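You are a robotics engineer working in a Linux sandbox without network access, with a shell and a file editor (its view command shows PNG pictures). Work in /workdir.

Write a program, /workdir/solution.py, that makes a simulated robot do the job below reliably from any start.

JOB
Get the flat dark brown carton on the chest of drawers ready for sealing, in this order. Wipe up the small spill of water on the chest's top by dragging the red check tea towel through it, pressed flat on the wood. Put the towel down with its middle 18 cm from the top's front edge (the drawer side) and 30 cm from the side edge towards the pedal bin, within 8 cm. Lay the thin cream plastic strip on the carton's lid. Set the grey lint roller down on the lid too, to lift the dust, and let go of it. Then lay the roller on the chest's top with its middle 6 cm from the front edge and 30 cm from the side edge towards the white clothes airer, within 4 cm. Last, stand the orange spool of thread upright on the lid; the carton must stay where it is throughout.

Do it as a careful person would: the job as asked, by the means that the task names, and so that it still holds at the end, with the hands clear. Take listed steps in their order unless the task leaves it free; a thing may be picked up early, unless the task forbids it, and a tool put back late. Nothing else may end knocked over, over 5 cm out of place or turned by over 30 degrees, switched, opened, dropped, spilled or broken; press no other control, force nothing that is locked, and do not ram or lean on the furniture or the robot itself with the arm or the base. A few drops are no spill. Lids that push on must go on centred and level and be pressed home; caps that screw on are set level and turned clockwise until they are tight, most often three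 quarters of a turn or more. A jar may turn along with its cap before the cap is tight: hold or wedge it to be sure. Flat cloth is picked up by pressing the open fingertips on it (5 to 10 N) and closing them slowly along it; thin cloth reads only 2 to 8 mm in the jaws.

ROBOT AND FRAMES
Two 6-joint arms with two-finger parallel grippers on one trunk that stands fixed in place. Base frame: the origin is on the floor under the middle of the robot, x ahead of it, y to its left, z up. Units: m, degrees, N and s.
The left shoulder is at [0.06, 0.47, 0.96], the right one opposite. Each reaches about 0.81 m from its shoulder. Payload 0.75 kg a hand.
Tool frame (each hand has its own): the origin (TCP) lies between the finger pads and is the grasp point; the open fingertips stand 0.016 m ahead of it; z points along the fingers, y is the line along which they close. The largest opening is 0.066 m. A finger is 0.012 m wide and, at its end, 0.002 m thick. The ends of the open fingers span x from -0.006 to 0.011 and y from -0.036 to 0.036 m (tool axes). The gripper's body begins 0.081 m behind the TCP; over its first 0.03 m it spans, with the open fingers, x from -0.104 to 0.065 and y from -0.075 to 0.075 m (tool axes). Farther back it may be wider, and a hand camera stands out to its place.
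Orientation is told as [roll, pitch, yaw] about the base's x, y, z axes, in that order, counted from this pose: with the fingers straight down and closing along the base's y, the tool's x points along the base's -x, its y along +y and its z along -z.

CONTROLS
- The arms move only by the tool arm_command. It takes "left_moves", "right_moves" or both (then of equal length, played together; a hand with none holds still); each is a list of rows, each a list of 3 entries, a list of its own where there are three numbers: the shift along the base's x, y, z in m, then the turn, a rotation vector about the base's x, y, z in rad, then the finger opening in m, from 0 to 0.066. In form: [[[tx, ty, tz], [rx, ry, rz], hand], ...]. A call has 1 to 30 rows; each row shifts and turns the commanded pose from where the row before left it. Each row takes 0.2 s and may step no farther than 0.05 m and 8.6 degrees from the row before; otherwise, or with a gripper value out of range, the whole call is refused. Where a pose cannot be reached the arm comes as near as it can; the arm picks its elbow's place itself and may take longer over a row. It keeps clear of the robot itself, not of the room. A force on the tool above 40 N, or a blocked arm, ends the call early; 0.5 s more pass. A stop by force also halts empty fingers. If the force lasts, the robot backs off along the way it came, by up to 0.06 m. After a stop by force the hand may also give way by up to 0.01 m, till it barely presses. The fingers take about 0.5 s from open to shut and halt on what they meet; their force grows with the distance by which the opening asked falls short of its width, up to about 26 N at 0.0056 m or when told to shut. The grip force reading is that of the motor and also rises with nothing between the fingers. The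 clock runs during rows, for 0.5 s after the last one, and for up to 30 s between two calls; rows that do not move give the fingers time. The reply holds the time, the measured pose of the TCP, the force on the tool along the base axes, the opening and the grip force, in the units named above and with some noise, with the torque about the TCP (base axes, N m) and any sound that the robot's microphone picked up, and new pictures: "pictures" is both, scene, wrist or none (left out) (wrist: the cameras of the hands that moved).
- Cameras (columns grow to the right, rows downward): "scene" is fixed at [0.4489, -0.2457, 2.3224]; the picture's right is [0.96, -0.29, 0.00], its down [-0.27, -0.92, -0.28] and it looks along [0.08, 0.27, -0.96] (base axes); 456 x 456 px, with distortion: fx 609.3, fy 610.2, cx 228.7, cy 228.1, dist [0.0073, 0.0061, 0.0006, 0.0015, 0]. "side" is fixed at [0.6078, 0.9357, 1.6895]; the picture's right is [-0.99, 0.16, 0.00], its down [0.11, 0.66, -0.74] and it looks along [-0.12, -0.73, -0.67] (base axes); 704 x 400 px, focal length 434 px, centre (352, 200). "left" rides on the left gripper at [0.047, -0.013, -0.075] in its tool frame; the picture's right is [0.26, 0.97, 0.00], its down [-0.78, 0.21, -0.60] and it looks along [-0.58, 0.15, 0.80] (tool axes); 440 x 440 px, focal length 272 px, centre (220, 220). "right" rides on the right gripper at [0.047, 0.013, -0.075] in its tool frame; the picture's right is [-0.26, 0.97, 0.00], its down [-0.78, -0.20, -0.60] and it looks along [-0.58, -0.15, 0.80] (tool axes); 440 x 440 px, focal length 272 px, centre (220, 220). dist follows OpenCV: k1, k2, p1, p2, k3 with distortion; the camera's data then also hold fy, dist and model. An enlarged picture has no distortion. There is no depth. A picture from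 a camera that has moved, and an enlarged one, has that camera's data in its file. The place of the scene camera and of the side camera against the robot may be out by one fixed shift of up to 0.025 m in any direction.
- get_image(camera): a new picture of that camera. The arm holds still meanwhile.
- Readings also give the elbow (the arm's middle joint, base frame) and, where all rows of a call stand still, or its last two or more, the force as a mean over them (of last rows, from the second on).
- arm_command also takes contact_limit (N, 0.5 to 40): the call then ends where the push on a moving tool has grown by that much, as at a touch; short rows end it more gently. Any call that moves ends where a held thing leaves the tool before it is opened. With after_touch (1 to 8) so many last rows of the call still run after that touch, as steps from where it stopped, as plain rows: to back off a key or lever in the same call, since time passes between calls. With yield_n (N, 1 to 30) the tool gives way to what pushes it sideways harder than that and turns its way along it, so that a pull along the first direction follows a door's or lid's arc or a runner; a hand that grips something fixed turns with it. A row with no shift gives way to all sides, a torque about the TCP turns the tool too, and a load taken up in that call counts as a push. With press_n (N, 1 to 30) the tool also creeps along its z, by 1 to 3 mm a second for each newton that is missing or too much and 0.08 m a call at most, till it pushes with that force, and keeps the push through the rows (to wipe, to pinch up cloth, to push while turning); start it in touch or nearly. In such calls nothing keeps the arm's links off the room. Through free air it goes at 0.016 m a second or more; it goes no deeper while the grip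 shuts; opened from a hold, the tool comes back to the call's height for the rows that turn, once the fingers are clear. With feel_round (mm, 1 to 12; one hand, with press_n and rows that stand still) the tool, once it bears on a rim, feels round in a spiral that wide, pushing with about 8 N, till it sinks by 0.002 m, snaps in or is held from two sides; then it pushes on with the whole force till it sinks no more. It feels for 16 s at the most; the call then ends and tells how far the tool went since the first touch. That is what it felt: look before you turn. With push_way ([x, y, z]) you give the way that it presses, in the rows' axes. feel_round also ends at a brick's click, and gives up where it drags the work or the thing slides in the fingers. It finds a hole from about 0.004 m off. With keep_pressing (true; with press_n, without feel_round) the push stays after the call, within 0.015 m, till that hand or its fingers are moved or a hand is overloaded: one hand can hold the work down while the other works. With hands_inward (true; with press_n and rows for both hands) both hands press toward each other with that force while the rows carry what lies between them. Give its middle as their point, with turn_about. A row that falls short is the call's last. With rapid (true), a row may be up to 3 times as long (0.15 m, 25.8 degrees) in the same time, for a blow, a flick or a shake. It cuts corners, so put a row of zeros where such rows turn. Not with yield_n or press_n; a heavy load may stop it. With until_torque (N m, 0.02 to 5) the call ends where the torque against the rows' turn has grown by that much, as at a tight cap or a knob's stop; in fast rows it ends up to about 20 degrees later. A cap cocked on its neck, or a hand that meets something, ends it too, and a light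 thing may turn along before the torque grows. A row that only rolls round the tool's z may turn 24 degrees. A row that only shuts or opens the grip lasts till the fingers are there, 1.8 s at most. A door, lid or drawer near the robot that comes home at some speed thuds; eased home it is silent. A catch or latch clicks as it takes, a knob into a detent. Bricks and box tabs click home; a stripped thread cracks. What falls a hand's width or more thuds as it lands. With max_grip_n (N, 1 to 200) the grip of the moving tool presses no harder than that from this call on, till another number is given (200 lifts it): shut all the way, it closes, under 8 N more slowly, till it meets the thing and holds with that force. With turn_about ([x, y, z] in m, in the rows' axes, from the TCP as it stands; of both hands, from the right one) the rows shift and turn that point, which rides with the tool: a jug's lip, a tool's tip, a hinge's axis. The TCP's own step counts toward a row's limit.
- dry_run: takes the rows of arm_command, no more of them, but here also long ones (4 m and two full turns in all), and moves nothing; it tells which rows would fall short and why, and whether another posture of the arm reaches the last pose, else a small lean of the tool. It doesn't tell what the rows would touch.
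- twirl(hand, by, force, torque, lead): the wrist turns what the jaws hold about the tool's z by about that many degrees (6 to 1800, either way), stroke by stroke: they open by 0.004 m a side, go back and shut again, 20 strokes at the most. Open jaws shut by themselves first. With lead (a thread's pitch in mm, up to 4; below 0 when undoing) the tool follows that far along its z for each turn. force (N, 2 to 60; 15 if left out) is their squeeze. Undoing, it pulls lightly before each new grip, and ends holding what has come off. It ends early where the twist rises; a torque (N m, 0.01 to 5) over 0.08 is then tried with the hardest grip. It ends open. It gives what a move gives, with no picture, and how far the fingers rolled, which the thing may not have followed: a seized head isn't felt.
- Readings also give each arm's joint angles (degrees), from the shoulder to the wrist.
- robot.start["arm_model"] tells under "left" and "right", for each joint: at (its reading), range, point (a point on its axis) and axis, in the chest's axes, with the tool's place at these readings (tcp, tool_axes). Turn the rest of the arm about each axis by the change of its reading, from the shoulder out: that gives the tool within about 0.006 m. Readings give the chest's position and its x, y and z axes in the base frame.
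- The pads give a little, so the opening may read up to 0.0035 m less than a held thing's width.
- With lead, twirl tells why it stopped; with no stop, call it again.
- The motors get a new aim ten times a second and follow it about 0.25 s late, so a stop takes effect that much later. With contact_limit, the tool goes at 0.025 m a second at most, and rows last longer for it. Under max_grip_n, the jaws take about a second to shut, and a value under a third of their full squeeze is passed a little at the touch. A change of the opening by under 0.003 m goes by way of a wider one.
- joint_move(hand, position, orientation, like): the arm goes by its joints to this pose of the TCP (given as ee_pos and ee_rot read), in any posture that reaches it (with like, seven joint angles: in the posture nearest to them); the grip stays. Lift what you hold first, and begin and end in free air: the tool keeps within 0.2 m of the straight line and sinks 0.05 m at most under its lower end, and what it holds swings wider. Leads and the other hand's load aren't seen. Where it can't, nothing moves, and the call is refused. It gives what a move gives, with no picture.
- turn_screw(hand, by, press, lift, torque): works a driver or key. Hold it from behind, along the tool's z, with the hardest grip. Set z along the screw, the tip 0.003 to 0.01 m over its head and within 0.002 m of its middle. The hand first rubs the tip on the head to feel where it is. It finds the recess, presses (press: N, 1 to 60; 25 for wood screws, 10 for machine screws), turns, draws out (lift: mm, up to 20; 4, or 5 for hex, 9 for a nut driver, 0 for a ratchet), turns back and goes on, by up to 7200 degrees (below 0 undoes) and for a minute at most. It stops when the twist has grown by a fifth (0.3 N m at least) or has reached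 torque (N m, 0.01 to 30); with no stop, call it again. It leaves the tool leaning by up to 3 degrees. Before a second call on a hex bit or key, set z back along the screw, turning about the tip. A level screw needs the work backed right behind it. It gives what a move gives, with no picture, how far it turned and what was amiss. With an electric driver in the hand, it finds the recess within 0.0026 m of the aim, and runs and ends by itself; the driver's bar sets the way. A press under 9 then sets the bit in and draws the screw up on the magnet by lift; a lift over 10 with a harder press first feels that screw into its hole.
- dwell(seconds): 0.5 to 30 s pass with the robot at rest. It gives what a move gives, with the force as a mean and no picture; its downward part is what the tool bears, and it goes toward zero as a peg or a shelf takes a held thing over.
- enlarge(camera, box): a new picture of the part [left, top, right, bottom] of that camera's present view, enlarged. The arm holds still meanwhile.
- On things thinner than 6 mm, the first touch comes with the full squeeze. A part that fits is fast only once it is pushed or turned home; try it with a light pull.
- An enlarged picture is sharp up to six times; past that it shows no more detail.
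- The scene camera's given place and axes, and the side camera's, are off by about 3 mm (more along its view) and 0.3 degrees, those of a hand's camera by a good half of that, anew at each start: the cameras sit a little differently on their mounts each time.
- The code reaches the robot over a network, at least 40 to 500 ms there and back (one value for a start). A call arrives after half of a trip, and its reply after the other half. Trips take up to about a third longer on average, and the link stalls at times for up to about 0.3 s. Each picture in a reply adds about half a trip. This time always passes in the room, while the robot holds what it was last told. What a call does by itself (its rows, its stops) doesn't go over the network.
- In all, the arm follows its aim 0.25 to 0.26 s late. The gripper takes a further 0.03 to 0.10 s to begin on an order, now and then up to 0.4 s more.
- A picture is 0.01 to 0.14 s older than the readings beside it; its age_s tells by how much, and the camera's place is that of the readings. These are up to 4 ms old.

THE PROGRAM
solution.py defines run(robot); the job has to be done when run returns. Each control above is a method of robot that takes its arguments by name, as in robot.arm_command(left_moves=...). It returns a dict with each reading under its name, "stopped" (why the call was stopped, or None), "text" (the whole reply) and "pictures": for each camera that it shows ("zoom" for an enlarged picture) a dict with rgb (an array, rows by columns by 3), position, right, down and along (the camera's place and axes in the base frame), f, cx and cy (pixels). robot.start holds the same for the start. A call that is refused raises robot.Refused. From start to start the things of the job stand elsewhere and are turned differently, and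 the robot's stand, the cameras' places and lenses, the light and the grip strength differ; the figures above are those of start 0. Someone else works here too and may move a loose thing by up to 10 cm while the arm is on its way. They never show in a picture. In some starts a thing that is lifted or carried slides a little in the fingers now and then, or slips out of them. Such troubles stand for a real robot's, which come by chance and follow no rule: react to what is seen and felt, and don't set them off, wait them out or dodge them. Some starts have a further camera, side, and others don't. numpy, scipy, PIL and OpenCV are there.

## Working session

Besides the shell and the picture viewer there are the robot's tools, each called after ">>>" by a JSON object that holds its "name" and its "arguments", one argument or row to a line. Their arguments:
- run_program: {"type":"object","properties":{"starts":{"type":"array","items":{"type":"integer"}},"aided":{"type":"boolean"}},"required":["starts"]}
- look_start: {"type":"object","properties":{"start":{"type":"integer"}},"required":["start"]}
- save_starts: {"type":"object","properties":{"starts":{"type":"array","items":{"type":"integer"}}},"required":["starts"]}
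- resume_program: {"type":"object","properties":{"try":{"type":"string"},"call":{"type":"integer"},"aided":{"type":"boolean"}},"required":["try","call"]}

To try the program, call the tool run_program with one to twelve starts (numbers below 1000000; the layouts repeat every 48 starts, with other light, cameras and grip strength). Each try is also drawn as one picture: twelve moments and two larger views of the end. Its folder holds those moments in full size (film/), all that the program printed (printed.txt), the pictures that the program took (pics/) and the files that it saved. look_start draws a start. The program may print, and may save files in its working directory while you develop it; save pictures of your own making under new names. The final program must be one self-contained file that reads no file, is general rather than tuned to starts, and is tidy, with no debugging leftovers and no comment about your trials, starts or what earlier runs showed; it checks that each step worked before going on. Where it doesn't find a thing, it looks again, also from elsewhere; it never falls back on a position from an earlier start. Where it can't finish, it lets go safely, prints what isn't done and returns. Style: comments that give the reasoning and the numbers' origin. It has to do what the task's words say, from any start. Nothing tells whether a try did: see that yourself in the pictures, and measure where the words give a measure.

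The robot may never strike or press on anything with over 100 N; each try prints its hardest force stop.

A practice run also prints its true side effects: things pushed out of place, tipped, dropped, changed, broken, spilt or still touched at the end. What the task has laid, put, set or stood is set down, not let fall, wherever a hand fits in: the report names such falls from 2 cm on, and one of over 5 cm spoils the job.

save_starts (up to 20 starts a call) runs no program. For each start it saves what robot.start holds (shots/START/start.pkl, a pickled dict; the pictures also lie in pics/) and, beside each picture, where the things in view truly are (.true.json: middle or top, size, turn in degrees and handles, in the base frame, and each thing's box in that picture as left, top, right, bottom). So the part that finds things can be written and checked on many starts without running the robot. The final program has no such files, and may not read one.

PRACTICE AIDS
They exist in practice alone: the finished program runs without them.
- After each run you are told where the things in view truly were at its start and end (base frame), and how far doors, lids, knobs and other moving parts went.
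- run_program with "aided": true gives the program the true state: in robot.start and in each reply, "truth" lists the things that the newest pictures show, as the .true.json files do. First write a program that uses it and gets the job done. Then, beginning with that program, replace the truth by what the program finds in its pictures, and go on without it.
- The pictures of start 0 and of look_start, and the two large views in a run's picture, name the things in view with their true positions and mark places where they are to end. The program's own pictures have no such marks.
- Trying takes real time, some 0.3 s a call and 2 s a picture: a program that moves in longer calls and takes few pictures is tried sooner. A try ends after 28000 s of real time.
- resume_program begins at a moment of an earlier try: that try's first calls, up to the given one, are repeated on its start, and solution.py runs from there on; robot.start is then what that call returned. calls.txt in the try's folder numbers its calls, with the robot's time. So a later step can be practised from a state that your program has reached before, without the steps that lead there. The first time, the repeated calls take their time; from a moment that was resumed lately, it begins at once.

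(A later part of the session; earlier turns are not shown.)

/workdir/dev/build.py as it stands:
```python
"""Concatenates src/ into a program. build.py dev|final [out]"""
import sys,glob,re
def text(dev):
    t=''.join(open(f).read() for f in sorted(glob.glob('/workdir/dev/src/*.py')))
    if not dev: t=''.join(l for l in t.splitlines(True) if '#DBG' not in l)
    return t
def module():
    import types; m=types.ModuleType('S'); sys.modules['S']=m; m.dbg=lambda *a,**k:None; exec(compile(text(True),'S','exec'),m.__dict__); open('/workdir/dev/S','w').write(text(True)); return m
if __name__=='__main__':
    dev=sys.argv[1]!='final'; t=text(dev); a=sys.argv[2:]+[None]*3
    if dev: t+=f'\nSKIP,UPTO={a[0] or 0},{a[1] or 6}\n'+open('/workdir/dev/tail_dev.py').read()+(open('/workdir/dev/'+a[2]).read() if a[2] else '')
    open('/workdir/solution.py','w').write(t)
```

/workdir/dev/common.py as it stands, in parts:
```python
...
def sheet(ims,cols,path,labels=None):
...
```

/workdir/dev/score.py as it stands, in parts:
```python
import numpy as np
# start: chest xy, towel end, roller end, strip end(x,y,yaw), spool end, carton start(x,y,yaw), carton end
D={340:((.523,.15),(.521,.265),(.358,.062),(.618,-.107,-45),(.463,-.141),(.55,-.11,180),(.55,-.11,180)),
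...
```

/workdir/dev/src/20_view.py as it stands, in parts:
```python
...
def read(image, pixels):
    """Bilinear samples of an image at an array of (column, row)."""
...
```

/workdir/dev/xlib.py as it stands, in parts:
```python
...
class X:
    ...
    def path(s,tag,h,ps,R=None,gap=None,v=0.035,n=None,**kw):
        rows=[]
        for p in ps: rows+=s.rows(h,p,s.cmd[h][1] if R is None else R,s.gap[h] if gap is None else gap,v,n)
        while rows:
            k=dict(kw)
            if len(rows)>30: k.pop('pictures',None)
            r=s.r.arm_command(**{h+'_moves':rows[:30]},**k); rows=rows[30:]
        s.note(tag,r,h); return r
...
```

>>> {"name": "run_program", "arguments": {
  "starts": [470919,34864,569062,653564,262025,230145,415873,103421,522927,474915,949546,922855],
  "aided": false
}}

```text
start 470919: the program ran to its end; ended at 340 s after 228 calls; force stops 0; side effects: none; picture: runs/044_start470919/film.png
truly, at the start (base frame, m): red check tea towel middle [0.682, 0.252, 0.951]; chest of drawers top top [0.623, 0.15, 0.95], turned -90.0 degrees; plastic strip middle [0.417, -0.107, 0.956], turned -83.0 degrees; brown carton middle [0.65, -0.11, 0.987], turned 180.0 degrees; lint roller middle [0.449, 0.442, 0.976], turned 70.0 degrees; thread spool middle [0.413, -0.224, 0.971], turned 32.0 degrees
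truly, at the end (base frame, m): red check tea towel middle [0.602, 0.246, 0.954]; chest of drawers top top [0.623, 0.15, 0.95], turned -90.0 degrees; plastic strip middle [0.656, -0.138, 1.031], turned -149.0 degrees; brown carton middle [0.65, -0.11, 0.987], turned 180.0 degrees; lint roller middle [0.454, 0.045, 0.976], turned 80.0 degrees; thread spool middle [0.531, -0.142, 1.046], turned 49.0 degrees
truly, parts that move: top chest drawer slides from 0 (shut) to 343 (open) mm: 0 at the start, 0 to 0 on the way, 0 at the end; second chest drawer slides from 0 (shut) to 343 (open) mm: 0 at the start, 0 to 0 on the way, 0 at the end
All done.

start 34864: the program ran to its end; ended at 304 s after 213 calls; force stops 0; side effects: none; picture: runs/044_start34864/film.png
truly, at the start (base frame, m): red check tea towel middle [0.682, 0.152, 0.951]; chest of drawers top top [0.623, 0.05, 0.95], turned -90.0 degrees; plastic strip middle [0.425, -0.19, 0.956], turned 90.0 degrees; brown carton middle [0.65, -0.21, 0.987], turned -180.0 degrees; lint roller middle [0.453, 0.278, 0.976], turned 93.0 degrees; thread spool middle [0.42, -0.306, 0.971], turned -71.0 degrees
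truly, at the end (base frame, m): red check tea towel middle [0.609, 0.149, 0.953]; chest of drawers top top [0.623, 0.05, 0.95], turned -90.0 degrees; plastic strip middle [0.633, -0.223, 1.031], turned 46.0 degrees; brown carton middle [0.65, -0.21, 0.987], turned -180.0 degrees; lint roller middle [0.454, -0.055, 0.976], turned 70.0 degrees; thread spool middle [0.524, -0.24, 1.046], turned -72.0 degrees
truly, parts that move: top chest drawer slides from 0 (shut) to 343 (open) mm: 0 at the start, 0 to 0 on the way, 0 at the end; second chest drawer slides from 0 (shut) to 343 (open) mm: 0 at the start, 0 to 0 on the way, 0 at the end
All done.

start 569062: the program ran to its end; ended at 233 s after 180 calls; force stops 0; side effects: none; picture: runs/044_start569062/film.png
truly, at the start (base frame, m): red check tea towel middle [0.632, 0.302, 0.951]; chest of drawers top top [0.573, 0.2, 0.95], turned -90.0 degrees; plastic strip middle [0.359, -0.04, 0.956], turned 85.0 degrees; brown carton middle [0.6, -0.06, 0.987], turned 180.0 degrees; lint roller middle [0.391, 0.503, 0.976], turned 110.0 degrees; thread spool middle [0.39, -0.17, 0.971], turned 90.0 degrees; top chest drawer middle [0.506, 0.2, 0.81], slid to 0.0 (shut 0.0, open 0.343)
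truly, at the end (base frame, m): red check tea towel middle [0.574, 0.324, 0.952]; chest of drawers top top [0.573, 0.2, 0.95], turned -90.0 degrees; plastic strip middle [0.524, -0.105, 1.031], turned 15.0 degrees; brown carton middle [0.6, -0.06, 0.987], turned 180.0 degrees; lint roller middle [0.406, 0.097, 0.976], turned 0.0 degrees; thread spool middle [0.479, -0.058, 1.046], turned 120.0 degrees
truly, parts that move: top chest drawer slides from 0 (shut) to 343 (open) mm: 0 at the start, 0 to 0 on the way, 0 at the end; second chest drawer slides from 0 (shut) to 343 (open) mm: 0 at the start, 0 to 0 on the way, 0 at the end
All done.

start 653564: the program ran to its end; ended at 317 s after 197 calls; force stops 0; side effects: none; picture: runs/044_start653564/film.png
truly, at the start (base frame, m): red check tea towel middle [0.582, 0.352, 0.951]; chest of drawers top top [0.523, 0.25, 0.95], turned -90.0 degrees; plastic strip middle [0.325, 0.01, 0.956], turned 90.0 degrees; brown carton middle [0.544, -0.037, 0.987], turned -179.0 degrees; lint roller middle [0.38, 0.514, 0.976], turned -94.0 degrees; thread spool middle [0.329, -0.131, 0.971], turned 131.0 degrees; top chest drawer middle [0.456, 0.25, 0.81], slid to 0.0 (shut 0.0, open 0.343)
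truly, at the end (base frame, m): red check tea towel middle [0.507, 0.344, 0.955]; chest of drawers top top [0.523, 0.25, 0.95], turned -90.0 degrees; plastic strip middle [0.544, -0.022, 1.031], turned 136.0 degrees; brown carton middle [0.544, -0.037, 0.987], turned -179.0 degrees; lint roller middle [0.356, 0.149, 0.976], turned -20.0 degrees; thread spool middle [0.424, -0.066, 1.046], turned 147.0 degrees
truly, parts that move: top chest drawer slides from 0 (shut) to 343 (open) mm: 0 at the start, 0 to 0 on the way, 0 at the end; second chest drawer slides from 0 (shut) to 343 (open) mm: 0 at the start, 0 to 0 on the way, 0 at the end
All done.

start 262025: the program ran to its end; ended at 269 s after 192 calls; force stops 0; side effects: none; picture: runs/044_start262025/film.png
truly, at the start (base frame, m): red check tea towel middle [0.632, 0.302, 0.951]; chest of drawers top top [0.573, 0.2, 0.95], turned -90.0 degrees; plastic strip middle [0.377, 0.009, 0.956], turned 91.0 degrees; brown carton middle [0.6, -0.06, 0.987], turned 180.0 degrees; lint roller middle [0.389, 0.497, 0.976], turned -81.0 degrees; thread spool middle [0.368, -0.174, 0.971], turned -19.0 degrees; top chest drawer middle [0.506, 0.2, 0.81], slid to 0.0 (shut 0.0, open 0.343)
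truly, at the end (base frame, m): red check tea towel middle [0.554, 0.297, 0.955]; chest of drawers top top [0.573, 0.2, 0.95], turned -90.0 degrees; plastic strip middle [0.505, -0.095, 1.031], turned 150.0 degrees; brown carton middle [0.6, -0.06, 0.987], turned -180.0 degrees; lint roller middle [0.399, 0.095, 0.976], turned 81.0 degrees; thread spool middle [0.519, -0.048, 1.046], turned 11.0 degrees
truly, parts that move: top chest drawer slides from 0 (shut) to 343 (open) mm: 0 at the start, 0 to 0 on the way, 0 at the end; second chest drawer slides from 0 (shut) to 343 (open) mm: 0 at the start, 0 to 0 on the way, 0 at the end
All done.

start 230145: the program ran to its end; ended at 291 s after 206 calls; force stops 0; side effects: none; picture: runs/044_start230145/film.png
truly, at the start (base frame, m): red check tea towel middle [0.632, 0.202, 0.951]; chest of drawers top top [0.573, 0.1, 0.95], turned -90.0 degrees; plastic strip middle [0.379, -0.135, 0.956], turned 87.0 degrees; brown carton middle [0.602, -0.185, 0.987], turned -177.0 degrees; lint roller middle [0.395, 0.419, 0.976], turned 105.0 degrees; thread spool middle [0.385, -0.276, 0.971], turned 159.0 degrees; top chest drawer middle [0.506, 0.1, 0.81], slid to 0.0 (shut 0.0, open 0.343)
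truly, at the end (base frame, m): red check tea towel middle [0.586, 0.212, 0.951]; chest of drawers top top [0.573, 0.1, 0.95], turned -90.0 degrees; plastic strip middle [0.586, -0.198, 1.031], turned 49.0 degrees; brown carton middle [0.602, -0.185, 0.987], turned -177.0 degrees; lint roller middle [0.396, -0.015, 0.976], turned 71.0 degrees; thread spool middle [0.496, -0.201, 1.046], turned 177.0 degrees
truly, parts that move: top chest drawer slides from 0 (shut) to 343 (open) mm: 0 at the start, 0 to 0 on the way, 0 at the end; second chest drawer slides from 0 (shut) to 343 (open) mm: 0 at the start, 0 to 0 on the way, 0 at the end
All done.

start 415873: the program ran to its end; ended at 274 s after 196 calls; force stops 0; side effects: none; picture: runs/044_start415873/film.png
truly, at the start (base frame, m): red check tea towel middle [0.632, 0.202, 0.951]; chest of drawers top top [0.573, 0.1, 0.95], turned -90.0 degrees; plastic strip middle [0.375, -0.163, 0.956], turned 79.0 degrees; brown carton middle [0.6, -0.16, 0.987], turned 180.0 degrees; lint roller middle [0.428, 0.349, 0.976], turned -91.0 degrees; thread spool middle [0.436, -0.285, 0.971], turned 14.0 degrees; top chest drawer middle [0.506, 0.1, 0.81], slid to 0.0 (shut 0.0, open 0.343)
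truly, at the end (base frame, m): red check tea towel middle [0.561, 0.197, 0.955]; chest of drawers top top [0.573, 0.1, 0.95], turned -90.0 degrees; plastic strip middle [0.614, -0.189, 1.031], turned 30.0 degrees; brown carton middle [0.6, -0.16, 0.987], turned 180.0 degrees; lint roller middle [0.402, 0.005, 0.976], turned 70.0 degrees; thread spool middle [0.48, -0.19, 1.046], turned -46.0 degrees
truly, parts that move: top chest drawer slides from 0 (shut) to 343 (open) mm: 0 at the start, 0 to 0 on the way, 0 at the end; second chest drawer slides from 0 (shut) to 343 (open) mm: 0 at the start, 0 to 0 on the way, 0 at the end
All done.

start 103421: the program ran to its end; ended at 314 s after 219 calls; force stops 0; side effects: none; picture: runs/044_start103421/film.png
truly, at the start (base frame, m): red check tea towel middle [0.582, 0.152, 0.951]; chest of drawers top top [0.523, 0.05, 0.95], turned -90.0 degrees; plastic strip middle [0.325, -0.19, 0.956], turned 90.0 degrees; brown carton middle [0.548, -0.238, 0.987], turned -169.0 degrees; lint roller middle [0.343, 0.362, 0.976], turned 106.0 degrees; thread spool middle [0.316, -0.329, 0.971], turned 61.0 degrees; top chest drawer middle [0.456, 0.05, 0.81], slid to 0.0 (shut 0.0, open 0.343)
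truly, at the end (base frame, m): red check tea towel middle [0.503, 0.147, 0.956]; chest of drawers top top [0.523, 0.05, 0.95], turned -90.0 degrees; plastic strip middle [0.55, -0.284, 1.031], turned -154.0 degrees; brown carton middle [0.548, -0.238, 0.987], turned -169.0 degrees; lint roller middle [0.356, -0.052, 0.976], turned 0.0 degrees; thread spool middle [0.516, -0.228, 1.046], turned 57.0 degrees
truly, parts that move: top chest drawer slides from 0 (shut) to 343 (open) mm: 0 at the start, 0 to 0 on the way, 0 at the end; second chest drawer slides from 0 (shut) to 343 (open) mm: 0 at the start, 0 to 0 on the way, 0 at the end
All done.

start 522927: the program ran to its end; ended at 325 s after 187 calls; force stops 0; side effects: none; picture: runs/044_start522927/film.png
truly, at the start (base frame, m): red check tea towel middle [0.632, 0.302, 0.951]; chest of drawers top top [0.573, 0.2, 0.95], turned -90.0 degrees; plastic strip middle [0.373, 0.01, 0.956], turned 72.0 degrees; brown carton middle [0.6, -0.06, 0.987], turned 180.0 degrees; lint roller middle [0.387, 0.498, 0.976], turned 89.0 degrees; thread spool middle [0.366, -0.151, 0.971], turned -127.0 degrees; top chest drawer middle [0.506, 0.2, 0.81], slid to 0.0 (shut 0.0, open 0.343)
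truly, at the end (base frame, m): red check tea towel middle [0.551, 0.299, 0.955]; chest of drawers top top [0.573, 0.2, 0.95], turned -90.0 degrees; plastic strip middle [0.675, -0.036, 1.031], turned 135.0 degrees; brown carton middle [0.6, -0.06, 0.987], turned -180.0 degrees; lint roller middle [0.399, 0.094, 0.976], turned 81.0 degrees; thread spool middle [0.482, -0.091, 1.046], turned -95.0 degrees
truly, parts that move: top chest drawer slides from 0 (shut) to 343 (open) mm: 0 at the start, 0 to 0 on the way, 0 at the end; second chest drawer slides from 0 (shut) to 343 (open) mm: 0 at the start, 0 to 0 on the way, 0 at the end
All done.

start 474915: the program ran to its end; ended at 262 s after 176 calls; force stops 0; side effects: none; picture: runs/044_start474915/film.png
truly, at the start (base frame, m): red check tea towel middle [0.582, -0.148, 0.951]; chest of drawers top top [0.523, -0.25, 0.95], turned -90.0 degrees; plastic strip middle [0.325, -0.49, 0.956], turned 90.0 degrees; brown carton middle [0.55, -0.51, 0.987], turned 180.0 degrees; lint roller middle [0.352, 0.024, 0.976], turned -81.0 degrees; thread spool middle [0.327, -0.633, 0.971], turned 23.0 degrees; top chest drawer middle [0.456, -0.25, 0.81], slid to 0.0 (shut 0.0, open 0.343)
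truly, at the end (base frame, m): red check tea towel middle [0.5, -0.148, 0.954]; chest of drawers top top [0.523, -0.25, 0.95], turned -90.0 degrees; plastic strip middle [0.481, -0.447, 1.031], turned -180.0 degrees; brown carton middle [0.551, -0.512, 0.987], turned -180.0 degrees; lint roller middle [0.354, -0.351, 0.976], turned 81.0 degrees; thread spool middle [0.536, -0.51, 1.046], turned -36.0 degrees
truly, parts that move: top chest drawer slides from 0 (shut) to 343 (open) mm: 0 at the start, 0 to 0 on the way, 0 at the end; second chest drawer slides from 0 (shut) to 343 (open) mm: 0 at the start, 0 to 0 on the way, 0 at the end
All done.

start 949546: the program ran to its end; ended at 314 s after 214 calls; force stops 0; side effects: none; picture: runs/044_start949546/film.png
truly, at the start (base frame, m): red check tea towel middle [0.682, 0.452, 0.951]; chest of drawers top top [0.623, 0.35, 0.95], turned -90.0 degrees; plastic strip middle [0.417, 0.139, 0.956], turned 94.0 degrees; brown carton middle [0.65, 0.09, 0.987], turned 180.0 degrees; lint roller middle [0.433, 0.652, 0.976], turned 89.0 degrees; thread spool middle [0.428, -0.009, 0.971], turned -57.0 degrees
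truly, at the end (base frame, m): red check tea towel middle [0.608, 0.436, 0.952]; chest of drawers top top [0.623, 0.35, 0.95], turned -90.0 degrees; plastic strip middle [0.675, 0.115, 1.031], turned 152.0 degrees; brown carton middle [0.65, 0.089, 0.987], turned -180.0 degrees; lint roller middle [0.445, 0.261, 0.976], turned -19.0 degrees; thread spool middle [0.521, 0.116, 1.046], turned -73.0 degrees
truly, parts that move: top chest drawer slides from 0 (shut) to 343 (open) mm: 0 at the start, 0 to 0 on the way, 0 at the end; second chest drawer slides from 0 (shut) to 343 (open) mm: 0 at the start, 0 to 0 on the way, 0 at the end
Looking again: the spool is not where it was.
All done.

start 922855: the program ran to its end; ended at 285 s after 213 calls; force stops 0; side effects: none; picture: runs/044_start922855/film.png
truly, at the start (base frame, m): red check tea towel middle [0.682, 0.152, 0.951]; chest of drawers top top [0.623, 0.05, 0.95], turned -90.0 degrees; plastic strip middle [0.411, -0.15, 0.956], turned -85.0 degrees; brown carton middle [0.65, -0.21, 0.987], turned 180.0 degrees; lint roller middle [0.434, 0.271, 0.976], turned 100.0 degrees; thread spool middle [0.431, -0.269, 0.971], turned -102.0 degrees; top chest drawer middle [0.556, 0.05, 0.81], slid to 0.0 (shut 0.0, open 0.343)
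truly, at the end (base frame, m): red check tea towel middle [0.608, 0.149, 0.954]; chest of drawers top top [0.623, 0.05, 0.95], turned -90.0 degrees; plastic strip middle [0.65, -0.228, 1.031], turned -134.0 degrees; brown carton middle [0.65, -0.21, 0.987], turned 180.0 degrees; lint roller middle [0.448, -0.055, 0.976], turned 70.0 degrees; thread spool middle [0.532, -0.24, 1.046], turned -86.0 degrees
truly, parts that move: top chest drawer slides from 0 (shut) to 343 (open) mm: 0 at the start, 0 to 0 on the way, 0 at the end; second chest drawer slides from 0 (shut) to 343 (open) mm: 0 at the start, 0 to 0 on the way, 0 at the end
All done.
```

```bash
cd /workdir/dev; python - <<'EOF'
import re
t=open('score.py').read()
new='''D={470919:((.623,.15),(.602,.246),(.454,.045),(.656,-.138,-149),(.531,-.142),(.65,-.11,180),(.65,-.11,180)),
34864:((.623,.05),(.609,.149),(.454,-.055),(.633,-.223,46),(.524,-.24),(.65,-.21,180),(.65,-.21,180)),
569062:((.573,.2),(.574,.324),(.406,.097),(.524,-.105,15),(.479,-.058),(.6,-.06,180),(.6,-.06,180)),
653564:((.523,.25),(.507,.344),(.356,.149),(.544,-.022,136),(.424,-.066),(.544,-.037,-179),(.544,-.037,-179)),
262025:((.573,.2),(.554,.297),(.399,.095),(.505,-.095,150),(.519,-.048),(.6,-.06,180),(.6,-.06,180)),
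230145:((.573,.1),(.586,.212),(.396,-.015),(.586,-.198,49),(.496,-.201),(.602,-.185,-177),(.602,-.185,-177)),
415873:((.573,.1),(.561,.197),(.402,.005),(.614,-.189,30),(.48,-.19),(.6,-.16,180),(.6,-.16,180)),
103421:((.523,.05),(.503,.147),(.356,-.052),(.55,-.284,-154),(.516,-.228),(.548,-.238,-169),(.548,-.238,-169)),
522927:((.573,.2),(.551,.299),(.399,.094),(.675,-.036,135),(.482,-.091),(.6,-.06,180),(.6,-.06,180)),
474915:((.523,-.25),(.5,-.148),(.354,-.351),(.481,-.447,180),(.536,-.51),(.55,-.51,180),(.551,-.512,180)),
949546:((.623,.35),(.608,.436),(.445,.261),(.675,.115,152),(.521,.116),(.65,.09,180),(.65,.089,180)),
922855:((.623,.05),(.608,.149),(.448,-.055),(.65,-.228,-134),(.532,-.24),(.65,-.21,180),(.65,-.21,180))}
'''
exec('import numpy as np\n'+new+t[t.index('for s,('):])
EOF
python check_runs.py c ../runs/044_start*
```

```text
470919 towel 2.2 cm  roller 0.8 cm  strip ends inside lid by 2.3 cm  spool inside by 6.1 cm  carton moved 0 mm
34864 towel 2.9 cm  roller 0.8 cm  strip ends inside lid by 2.1 cm  spool inside by 5.4 cm  carton moved 0 mm
569062 towel 5.0 cm  roller 0.5 cm  strip ends inside lid by 2.2 cm  spool inside by 5.9 cm  carton moved 0 mm
653564 towel 2.8 cm  roller 0.4 cm  strip ends inside lid by 2.0 cm  spool inside by 6.0 cm  carton moved 0 mm
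262025 towel 2.4 cm  roller 1.2 cm  strip ends inside lid by 1.1 cm  spool inside by 8.3 cm  carton moved 0 mm
230145 towel 5.7 cm  roller 2.1 cm  strip ends inside lid by 2.2 cm  spool inside by 7.3 cm  carton moved 0 mm
415873 towel 3.1 cm  roller 0.9 cm  strip ends inside lid by 2.4 cm  spool inside by 6.0 cm  carton moved 0 mm
103421 towel 2.3 cm  roller 0.4 cm  strip ends inside lid by 2.7 cm  spool inside by 7.9 cm  carton moved 0 mm
522927 towel 2.1 cm  roller 1.3 cm  strip ends inside lid by 1.1 cm  spool inside by 6.2 cm  carton moved 0 mm
474915 towel 2.0 cm  roller 0.6 cm  strip ends inside lid by 2.5 cm  spool inside by 9.3 cm  carton moved 2 mm
949546 towel 3.1 cm  roller 1.9 cm  strip ends inside lid by 2.9 cm  spool inside by 5.1 cm  carton moved 1 mm
922855 towel 2.8 cm  roller 1.3 cm  strip ends inside lid by 1.6 cm  spool inside by 6.2 cm  carton moved 0 mm
```

View /workdir/v/spill_c.png

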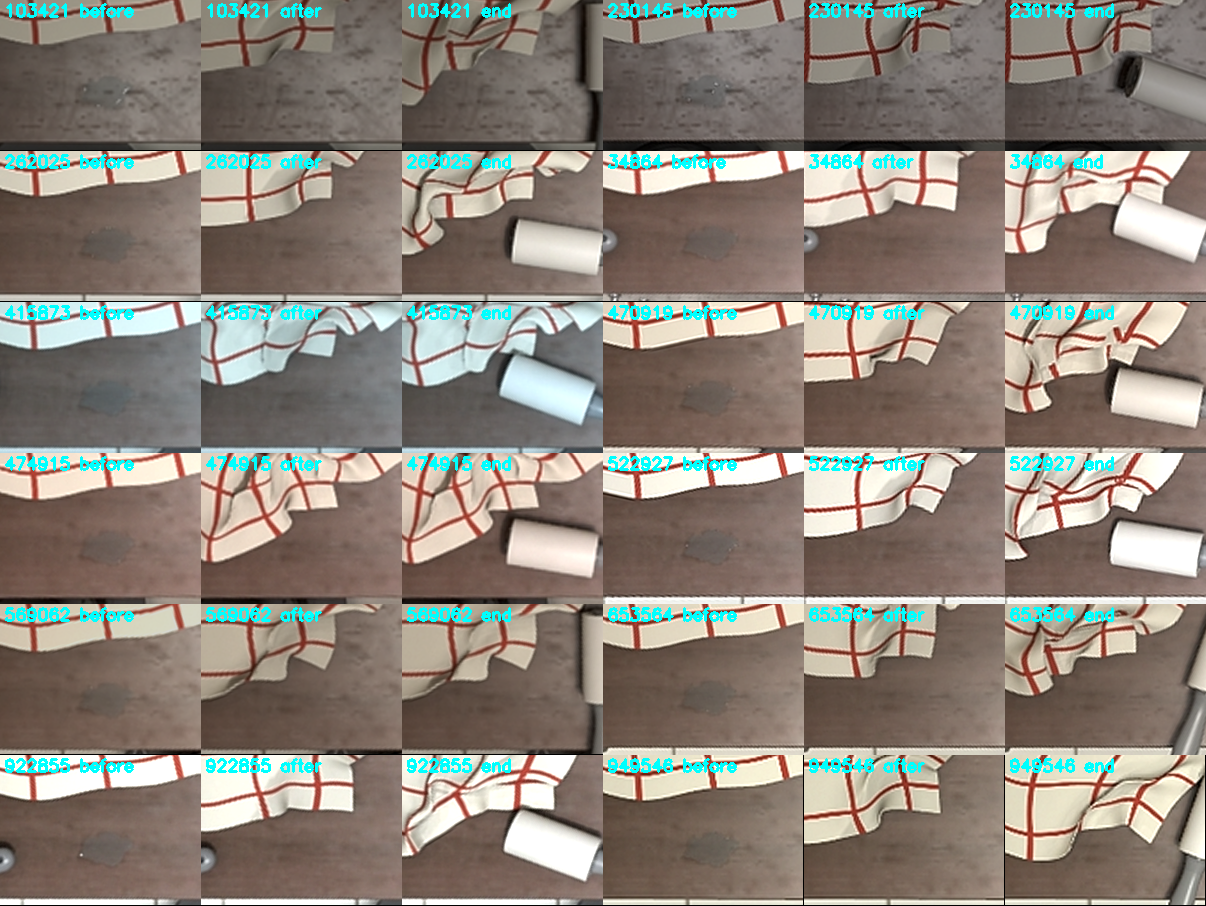

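View /workdir/v/seq_c.png

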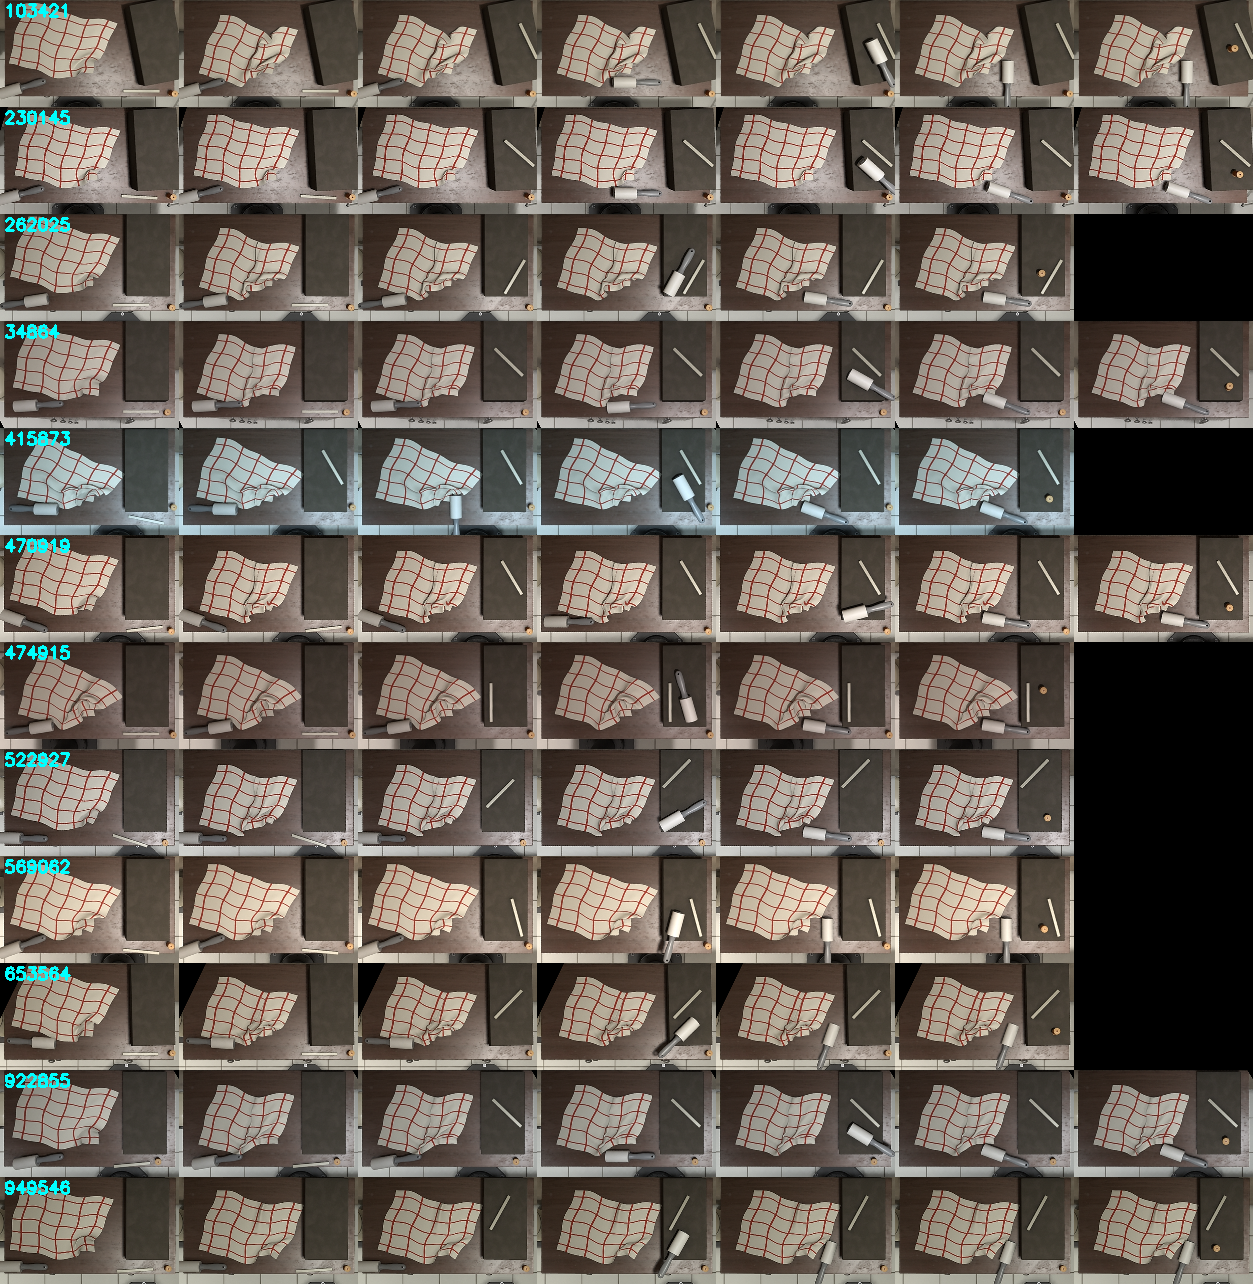

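```bash
cd /workdir/dev; python - <<'EOF'
from common import *
ims=[];L=[]
for d,ks in(('../runs/044_start522927',(6,7,8,9,10)),('../runs/036_start340',(7,8,9,10,11))):
    F=sorted(glob.glob(d+'/film/*.png')); print([os.path.basename(f) for f in F])
    for k in ks:
        im=Image.open(F[k]).convert('RGB'); im.thumbnail((300,300)); ims.append(np.array(im)); L.append(os.path.basename(F[k])[3:-4])
    print(' '.join(l.split()[0]+l.split()[3][0]+l.split()[1] for l in open(d+'/calls.txt') if 'get_image' in l or 'enlarge' in l)[-520:])
    print(' '.join(os.path.basename(f)[:-4] for f in sorted(glob.glob(d+'/pics/*.png'))[-30:]))
sheet(ims,5,'/workdir/v/a.png',L)
EOF
```

```text
['00_0s.png', '01_14s.png', '02_33s.png', '03_65s.png', '04_86s.png', '05_105s.png', '06_131s.png', '07_158s.png', '08_189s.png', '09_235s.png', '10_282s.png', '11_325s.png']
5e8.6 6e9.5 7e10.2 8e10.9 10g14.5 11e15.1 13g18.4 14e18.9 16g22.1 17e22.6 19e27.1 21g30.3 22e30.8 24g33.4 25e33.9 27g36.8 28e37.3 30e40.9 31e42.5 32e43.3 33e44.1 36e50.8 51e92.4 52e93.2 53e94.1 54e94.8 57e101.1 69e131.4 70e132.1 71e132.9 72e133.6 75g142.8 78g147.1 80g149.2 97e179.1 98e179.9 99e180.7 100e181.4 103g190.9 106g194.5 108g196.6 126e227.8 127e228.6 128e229.4 129e230.3 132g235.3 135g238.8 137g240.9 155e275.4 156e276.2 157e277.0 158e277.7 161g283.7 164g288.1 166g290.1 184e322.8 185e323.5 186e324.3 187e325.0
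089_zoom 090_zoom 094_left 097_left 100_left 120_zoom 121_zoom 122_zoom 123_zoom 127_left 130_left 132_left 153_zoom 154_zoom 155_zoom 156_zoom 160_left 163_left 165_left 185_zoom 186_zoom 187_zoom 188_zoom 192_right 195_right 197_right 217_zoom 218_zoom 219_zoom 220_zoom
['00_0s.png', '01_11s.png', '02_31s.png', '03_48s.png', '04_68s.png', '05_87s.png', '06_98s.png', '07_121s.png', '08_143s.png', '09_167s.png', '10_200s.png', '11_231s.png']
3g5.8 4e6.4 5e7.4 6e7.9 7e8.3 8e8.6 10g11.4 11e11.7 13g14.2 14e14.4 16g16.8 17e17.1 19e20.8 21g23.2 22e23.4 24g25.4 25e25.6 27g27.7 28e28.0 30e31.0 31e32.0 32e32.6 33e33.0 36e38.8 52e73.7 53e74.1 54e74.6 55e74.9 58g82.8 61g85.5 63g87.1 81e111.8 82e112.3 83e112.8 84e113.1 87g122.8 91g126.6 93g128.1 110e157.3 111e157.7 112e158.2 113e158.5 116g163.1 119g165.9 121g167.5 140e194.8 141e195.3 142e195.8 143e196.1 146g201.1 149g204.8 151g206.4 167e229.3 168e229.8 169e230.4 170e230.9
066_zoom 067_zoom 071_left 074_left 077_left 099_zoom 100_zoom 101_zoom 102_zoom 106_left 110_left 113_left 133_zoom 134_zoom 135_zoom 136_zoom 140_left 143_left 146_left 167_zoom 168_zoom 169_zoom 170_zoom 174_right 177_right 179_right 197_zoom 198_zoom 199_zoom 200_zoom
```

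View /workdir/v/a.png

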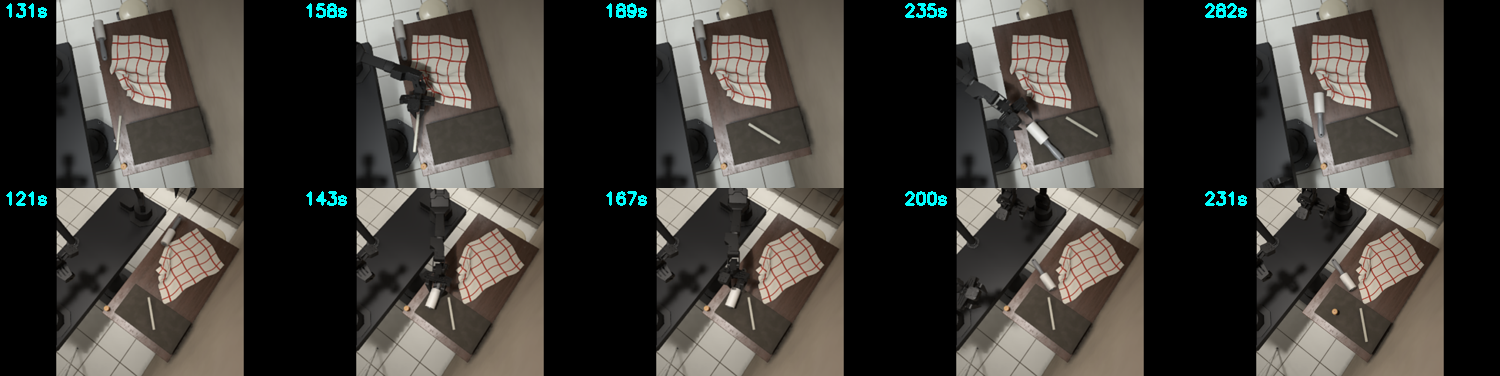

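```bash
cd /workdir; sed -n 108,125p runs/044_start522927/calls.txt | tr '\n' ';'; echo; sed -n 150,166p runs/036_start340/calls.txt | tr '\n' ';'; cat > solution.py <<'EOF'
def run(robot):
    s = robot.start
    print(s.get("stopped"), s["left_ee_pos"], s["right_ee_pos"])
EOF
```

```text
108 196.6 s get_image;109 198.1 s arm_command;110 199.2 s arm_command;111 201.1 s arm_command;112 202.1 s arm_command;113 203.6 s arm_command;114 205.3 s arm_command;115 210.9 s arm_command;116 212.4 s arm_command;117 213.7 s arm_command;118 214.7 s arm_command;119 215.9 s arm_command;120 218.6 s arm_command;121 220.1 s arm_command;122 221.5 s arm_command;123 223.2 s arm_command;124 224.5 s arm_command;125 227.5 s arm_command;
150 206.3 s arm_command;151 206.4 s get_image;152 207.6 s arm_command;153 209.5 s arm_command;154 210.4 s arm_command;155 211.8 s arm_command;156 213.3 s arm_command;157 215.2 s arm_command;158 216.2 s arm_command;159 217.1 s arm_command;160 217.9 s arm_command;161 218.8 s arm_command;162 222.2 s arm_command;163 223.4 s arm_command;164 225.1 s arm_command;165 226.5 s arm_command;166 229.2 s arm_command;
```

>>> {"name": "resume_program", "arguments": {
  "try": "044_start522927",
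  "call": 113
}}

```text
start 522927: the program ran to its end; ended at 204 s after 0 calls; force stops 0; side effects: lint roller is still touched; picture: runs/045_start522927/film.png
truly, at the start (base frame, m): red check tea towel middle [0.632, 0.302, 0.951]; chest of drawers top top [0.573, 0.2, 0.95], turned -90.0 degrees; plastic strip middle [0.373, 0.01, 0.956], turned 72.0 degrees; brown carton middle [0.6, -0.06, 0.987], turned 180.0 degrees; lint roller middle [0.387, 0.498, 0.976], turned 89.0 degrees; thread spool middle [0.366, -0.151, 0.971], turned -127.0 degrees; top chest drawer middle [0.506, 0.2, 0.81], slid to 0.0 (shut 0.0, open 0.343)
truly, at the end (base frame, m): red check tea towel middle [0.551, 0.299, 0.955]; chest of drawers top top [0.573, 0.2, 0.95], turned -90.0 degrees; plastic strip middle [0.588, -0.047, 1.031], turned 135.0 degrees; brown carton middle [0.6, -0.06, 0.987], turned -180.0 degrees; lint roller middle [0.387, 0.498, 0.999], turned 88.0 degrees; thread spool middle [0.366, -0.151, 0.971], turned -127.0 degrees; top chest drawer middle [0.506, 0.2, 0.81], slid to 0.0 (shut 0.0, open 0.343)
truly, parts that move: top chest drawer slides from 0 (shut) to 343 (open) mm: 0 at the start, 0 to 0 on the way, 0 at the end; second chest drawer slides from 0 (shut) to 343 (open) mm: 0 at the start, 0 to 0 on the way, 0 at the end
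None [0.3926, 0.563, 1.0028] [0.094, -0.1885, 1.1678]
```

>>> {"name": "resume_program", "arguments": {
  "try": "036_start340",
  "call": 155
}}

```text
start 340: the program ran to its end; ended at 212 s after 0 calls; force stops 0; side effects: thread spool is still touched; picture: runs/046_start340/film.png
truly, at the start (base frame, m): red check tea towel middle [0.582, 0.252, 0.951]; chest of drawers top top [0.523, 0.15, 0.95], turned -90.0 degrees; plastic strip middle [0.318, -0.063, 0.956], turned -99.0 degrees; brown carton middle [0.55, -0.11, 0.987], turned 180.0 degrees; lint roller middle [0.342, 0.403, 0.976], turned -84.0 degrees; thread spool middle [0.316, -0.214, 0.971], turned 131.0 degrees; top chest drawer middle [0.456, 0.15, 0.81], slid to 0.0 (shut 0.0, open 0.343)
truly, at the end (base frame, m): red check tea towel middle [0.521, 0.265, 0.953]; chest of drawers top top [0.523, 0.15, 0.95], turned -90.0 degrees; plastic strip middle [0.534, -0.097, 1.031], turned -45.0 degrees; brown carton middle [0.55, -0.11, 0.987], turned -180.0 degrees; lint roller middle [0.358, 0.062, 0.976], turned -21.0 degrees; thread spool middle [0.326, -0.218, 0.994], turned 131.0 degrees; top chest drawer middle [0.456, 0.15, 0.81], slid to 0.0 (shut 0.0, open 0.343)
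truly, parts that move: top chest drawer slides from 0 (shut) to 343 (open) mm: 0 at the start, 0 to 0 on the way, 0 at the end; second chest drawer slides from 0 (shut) to 343 (open) mm: 0 at the start, 0 to 0 on the way, 0 at the end
None [0.1011, 0.1918, 1.1655] [0.3295, -0.214, 0.9998]
```

```bash
cd /workdir; wc -l solution.py; cp solution.py dev/probe.py; cd dev; python build.py final; cmp ../solution.py bak/final_i.py && echo "final restored"; cat probe.py | head -5; ls ../runs | tail -4
```

```text
3 solution.py
final restored
def run(robot):
    s = robot.start
    print(s.get("stopped"), s["left_ee_pos"], s["right_ee_pos"])
044_start922855
044_start949546
045_start522927
046_start340
```

```bash
cd /workdir; cp dev/probe.py solution.py
```

```text
(no output)
```

>>> {"name": "resume_program", "arguments": {
  "try": "044_start522927",
  "call": 114
}}

```text
start 522927: the program ran to its end; ended at 205 s after 0 calls; force stops 0; side effects: lint roller is still touched; picture: runs/047_start522927/film.png
truly, at the start (base frame, m): red check tea towel middle [0.632, 0.302, 0.951]; chest of drawers top top [0.573, 0.2, 0.95], turned -90.0 degrees; plastic strip middle [0.373, 0.01, 0.956], turned 72.0 degrees; brown carton middle [0.6, -0.06, 0.987], turned 180.0 degrees; lint roller middle [0.387, 0.498, 0.976], turned 89.0 degrees; thread spool middle [0.366, -0.151, 0.971], turned -127.0 degrees; top chest drawer middle [0.506, 0.2, 0.81], slid to 0.0 (shut 0.0, open 0.343)
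truly, at the end (base frame, m): red check tea towel middle [0.551, 0.299, 0.955]; chest of drawers top top [0.573, 0.2, 0.95], turned -90.0 degrees; plastic strip middle [0.588, -0.047, 1.031], turned 135.0 degrees; brown carton middle [0.6, -0.06, 0.987], turned -180.0 degrees; lint roller middle [0.39, 0.502, 1.09], turned 88.0 degrees; thread spool middle [0.366, -0.151, 0.971], turned -127.0 degrees
truly, parts that move: top chest drawer slides from 0 (shut) to 343 (open) mm: 0 at the start, 0 to 0 on the way, 0 at the end
None [0.3943, 0.5665, 1.0955] [0.094, -0.1885, 1.1679]
```

>>> {"name": "resume_program", "arguments": {
  "try": "036_start340",
  "call": 156
}}

```text
start 340: the program ran to its end; ended at 213 s after 0 calls; force stops 0; side effects: thread spool is still touched; picture: runs/048_start340/film.png
truly, at the start (base frame, m): red check tea towel middle [0.582, 0.252, 0.951]; chest of drawers top top [0.523, 0.15, 0.95], turned -90.0 degrees; plastic strip middle [0.318, -0.063, 0.956], turned -99.0 degrees; brown carton middle [0.55, -0.11, 0.987], turned 180.0 degrees; lint roller middle [0.342, 0.403, 0.976], turned -84.0 degrees; thread spool middle [0.316, -0.214, 0.971], turned 131.0 degrees; top chest drawer middle [0.456, 0.15, 0.81], slid to 0.0 (shut 0.0, open 0.343)
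truly, at the end (base frame, m): red check tea towel middle [0.521, 0.265, 0.953]; chest of drawers top top [0.523, 0.15, 0.95], turned -90.0 degrees; plastic strip middle [0.534, -0.097, 1.031], turned -45.0 degrees; brown carton middle [0.55, -0.11, 0.987], turned -180.0 degrees; lint roller middle [0.358, 0.062, 0.976], turned -21.0 degrees; thread spool middle [0.331, -0.211, 1.087], turned 131.0 degrees
truly, parts that move: top chest drawer slides from 0 (shut) to 343 (open) mm: 0 at the start, 0 to 0 on the way, 0 at the end
None [0.1011, 0.1919, 1.1655] [0.3347, -0.2093, 1.0922]
```

```bash
cd /workdir; cp dev/bak/final_i.py solution.py; wc -l solution.py
```

```text
1753 solution.py
```

```bash
cd /workdir; cp dev/probe.py solution.py
```

```text
(no output)
```

>>> {"name": "resume_program", "arguments": {
  "try": "044_start522927",
  "call": 115
}}

```text
start 522927: the program ran to its end; ended at 211 s after 0 calls; force stops 0; side effects: lint roller is still touched; picture: runs/049_start522927/film.png
truly, at the start (base frame, m): red check tea towel middle [0.632, 0.302, 0.951]; chest of drawers top top [0.573, 0.2, 0.95], turned -90.0 degrees; plastic strip middle [0.373, 0.01, 0.956], turned 72.0 degrees; brown carton middle [0.6, -0.06, 0.987], turned 180.0 degrees; lint roller middle [0.387, 0.498, 0.976], turned 89.0 degrees; thread spool middle [0.366, -0.151, 0.971], turned -127.0 degrees; top chest drawer middle [0.506, 0.2, 0.81], slid to 0.0 (shut 0.0, open 0.343)
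truly, at the end (base frame, m): red check tea towel middle [0.551, 0.299, 0.955]; chest of drawers top top [0.573, 0.2, 0.95], turned -90.0 degrees; plastic strip middle [0.588, -0.047, 1.031], turned 135.0 degrees; brown carton middle [0.6, -0.06, 0.987], turned -180.0 degrees; lint roller middle [0.483, -0.05, 1.088], turned 120.0 degrees; thread spool middle [0.366, -0.151, 0.971], turned -127.0 degrees; top chest drawer middle [0.506, 0.2, 0.81], slid to 0.0 (shut 0.0, open 0.343)
truly, parts that move: top chest drawer slides from 0 (shut) to 343 (open) mm: 0 at the start, 0 to 0 on the way, 0 at the end
None [0.452, 0.0116, 1.0925] [0.094, -0.1885, 1.1679]
```

>>> {"name": "resume_program", "arguments": {
  "try": "036_start340",
  "call": 157
}}

```text
start 340: the program ran to its end; ended at 215 s after 0 calls; force stops 0; side effects: thread spool is still touched; picture: runs/050_start340/film.png
truly, at the start (base frame, m): red check tea towel middle [0.582, 0.252, 0.951]; chest of drawers top top [0.523, 0.15, 0.95], turned -90.0 degrees; plastic strip middle [0.318, -0.063, 0.956], turned -99.0 degrees; brown carton middle [0.55, -0.11, 0.987], turned 180.0 degrees; lint roller middle [0.342, 0.403, 0.976], turned -84.0 degrees; thread spool middle [0.316, -0.214, 0.971], turned 131.0 degrees; top chest drawer middle [0.456, 0.15, 0.81], slid to 0.0 (shut 0.0, open 0.343)
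truly, at the end (base frame, m): red check tea towel middle [0.521, 0.265, 0.953]; chest of drawers top top [0.523, 0.15, 0.95], turned -90.0 degrees; plastic strip middle [0.534, -0.097, 1.031], turned -45.0 degrees; brown carton middle [0.55, -0.11, 0.987], turned -180.0 degrees; lint roller middle [0.358, 0.062, 0.976], turned -21.0 degrees; thread spool middle [0.462, -0.145, 1.094], turned 161.0 degrees; top chest drawer middle [0.456, 0.15, 0.81], slid to 0.0 (shut 0.0, open 0.343)
truly, parts that move: top chest drawer slides from 0 (shut) to 343 (open) mm: 0 at the start, 0 to 0 on the way, 0 at the end
None [0.1011, 0.1921, 1.1657] [0.462, -0.1427, 1.0962]
```

```bash
cd /workdir; cp dev/bak/final_i.py solution.py; wc -l solution.py
```

```text
1753 solution.py
```

```bash
cd /workdir; cp dev/probe.py solution.py
```

```text
(no output)
```

>>> {"name": "resume_program", "arguments": {
  "try": "036_start340",
  "call": 161
}}

```text
start 340: the program ran to its end; ended at 219 s after 0 calls; force stops 0; side effects: thread spool is still touched; picture: runs/051_start340/film.png
truly, at the start (base frame, m): red check tea towel middle [0.582, 0.252, 0.951]; chest of drawers top top [0.523, 0.15, 0.95], turned -90.0 degrees; plastic strip middle [0.318, -0.063, 0.956], turned -99.0 degrees; brown carton middle [0.55, -0.11, 0.987], turned 180.0 degrees; lint roller middle [0.342, 0.403, 0.976], turned -84.0 degrees; thread spool middle [0.316, -0.214, 0.971], turned 131.0 degrees; top chest drawer middle [0.456, 0.15, 0.81], slid to 0.0 (shut 0.0, open 0.343)
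truly, at the end (base frame, m): red check tea towel middle [0.521, 0.265, 0.953]; chest of drawers top top [0.523, 0.15, 0.95], turned -90.0 degrees; plastic strip middle [0.534, -0.097, 1.031], turned -45.0 degrees; brown carton middle [0.55, -0.11, 0.987], turned -180.0 degrees; lint roller middle [0.358, 0.062, 0.976], turned -21.0 degrees; thread spool middle [0.463, -0.141, 1.046], turned 161.0 degrees; top chest drawer middle [0.456, 0.15, 0.81], slid to 0.0 (shut 0.0, open 0.343)
truly, parts that move: top chest drawer slides from 0 (shut) to 343 (open) mm: 0 at the start, 0 to 0 on the way, 0 at the end
None [0.101, 0.1923, 1.1659] [0.4637, -0.1377, 1.0487]
```

>>> {"name": "resume_program", "arguments": {
  "try": "044_start522927",
  "call": 119
}}

```text
start 522927: the program ran to its end; ended at 216 s after 0 calls; force stops 0; side effects: lint roller is still touched; picture: runs/052_start522927/film.png
truly, at the start (base frame, m): red check tea towel middle [0.632, 0.302, 0.951]; chest of drawers top top [0.573, 0.2, 0.95], turned -90.0 degrees; plastic strip middle [0.373, 0.01, 0.956], turned 72.0 degrees; brown carton middle [0.6, -0.06, 0.987], turned 180.0 degrees; lint roller middle [0.387, 0.498, 0.976], turned 89.0 degrees; thread spool middle [0.366, -0.151, 0.971], turned -127.0 degrees; top chest drawer middle [0.506, 0.2, 0.81], slid to 0.0 (shut 0.0, open 0.343)
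truly, at the end (base frame, m): red check tea towel middle [0.551, 0.299, 0.955]; chest of drawers top top [0.573, 0.2, 0.95], turned -90.0 degrees; plastic strip middle [0.588, -0.047, 1.031], turned 135.0 degrees; brown carton middle [0.6, -0.06, 0.987], turned -180.0 degrees; lint roller middle [0.497, -0.067, 1.051], turned 120.0 degrees; thread spool middle [0.366, -0.151, 0.971], turned -127.0 degrees; top chest drawer middle [0.506, 0.2, 0.81], slid to 0.0 (shut 0.0, open 0.343)
truly, parts that move: top chest drawer slides from 0 (shut) to 343 (open) mm: 0 at the start, 0 to 0 on the way, 0 at the end
None [0.4669, -0.0044, 1.0521] [0.094, -0.1885, 1.1679]
```

```bash
cd /workdir; cp dev/bak/final_i.py solution.py; wc -l solution.py
```

```text
1753 solution.py
```

```bash
cd /workdir; cp dev/probe.py solution.py
```

```text
(no output)
```

>>> {"name": "resume_program", "arguments": {
  "try": "036_start340",
  "call": 165
}}

```text
start 340: the program ran to its end; ended at 227 s after 0 calls; force stops 0; side effects: none; picture: runs/053_start340/film.png
truly, at the start (base frame, m): red check tea towel middle [0.582, 0.252, 0.951]; chest of drawers top top [0.523, 0.15, 0.95], turned -90.0 degrees; plastic strip middle [0.318, -0.063, 0.956], turned -99.0 degrees; brown carton middle [0.55, -0.11, 0.987], turned 180.0 degrees; lint roller middle [0.342, 0.403, 0.976], turned -84.0 degrees; thread spool middle [0.316, -0.214, 0.971], turned 131.0 degrees; top chest drawer middle [0.456, 0.15, 0.81], slid to 0.0 (shut 0.0, open 0.343)
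truly, at the end (base frame, m): red check tea towel middle [0.521, 0.265, 0.953]; chest of drawers top top [0.523, 0.15, 0.95], turned -90.0 degrees; plastic strip middle [0.618, -0.107, 1.031], turned -45.0 degrees; brown carton middle [0.55, -0.11, 0.987], turned -180.0 degrees; lint roller middle [0.358, 0.062, 0.976], turned -21.0 degrees; thread spool middle [0.463, -0.141, 1.046], turned 161.0 degrees; top chest drawer middle [0.456, 0.15, 0.81], slid to 0.0 (shut 0.0, open 0.343)
truly, parts that move: top chest drawer slides from 0 (shut) to 343 (open) mm: 0 at the start, 0 to 0 on the way, 0 at the end
None [0.1009, 0.1928, 1.1664] [0.4451, -0.1559, 1.1061]
```

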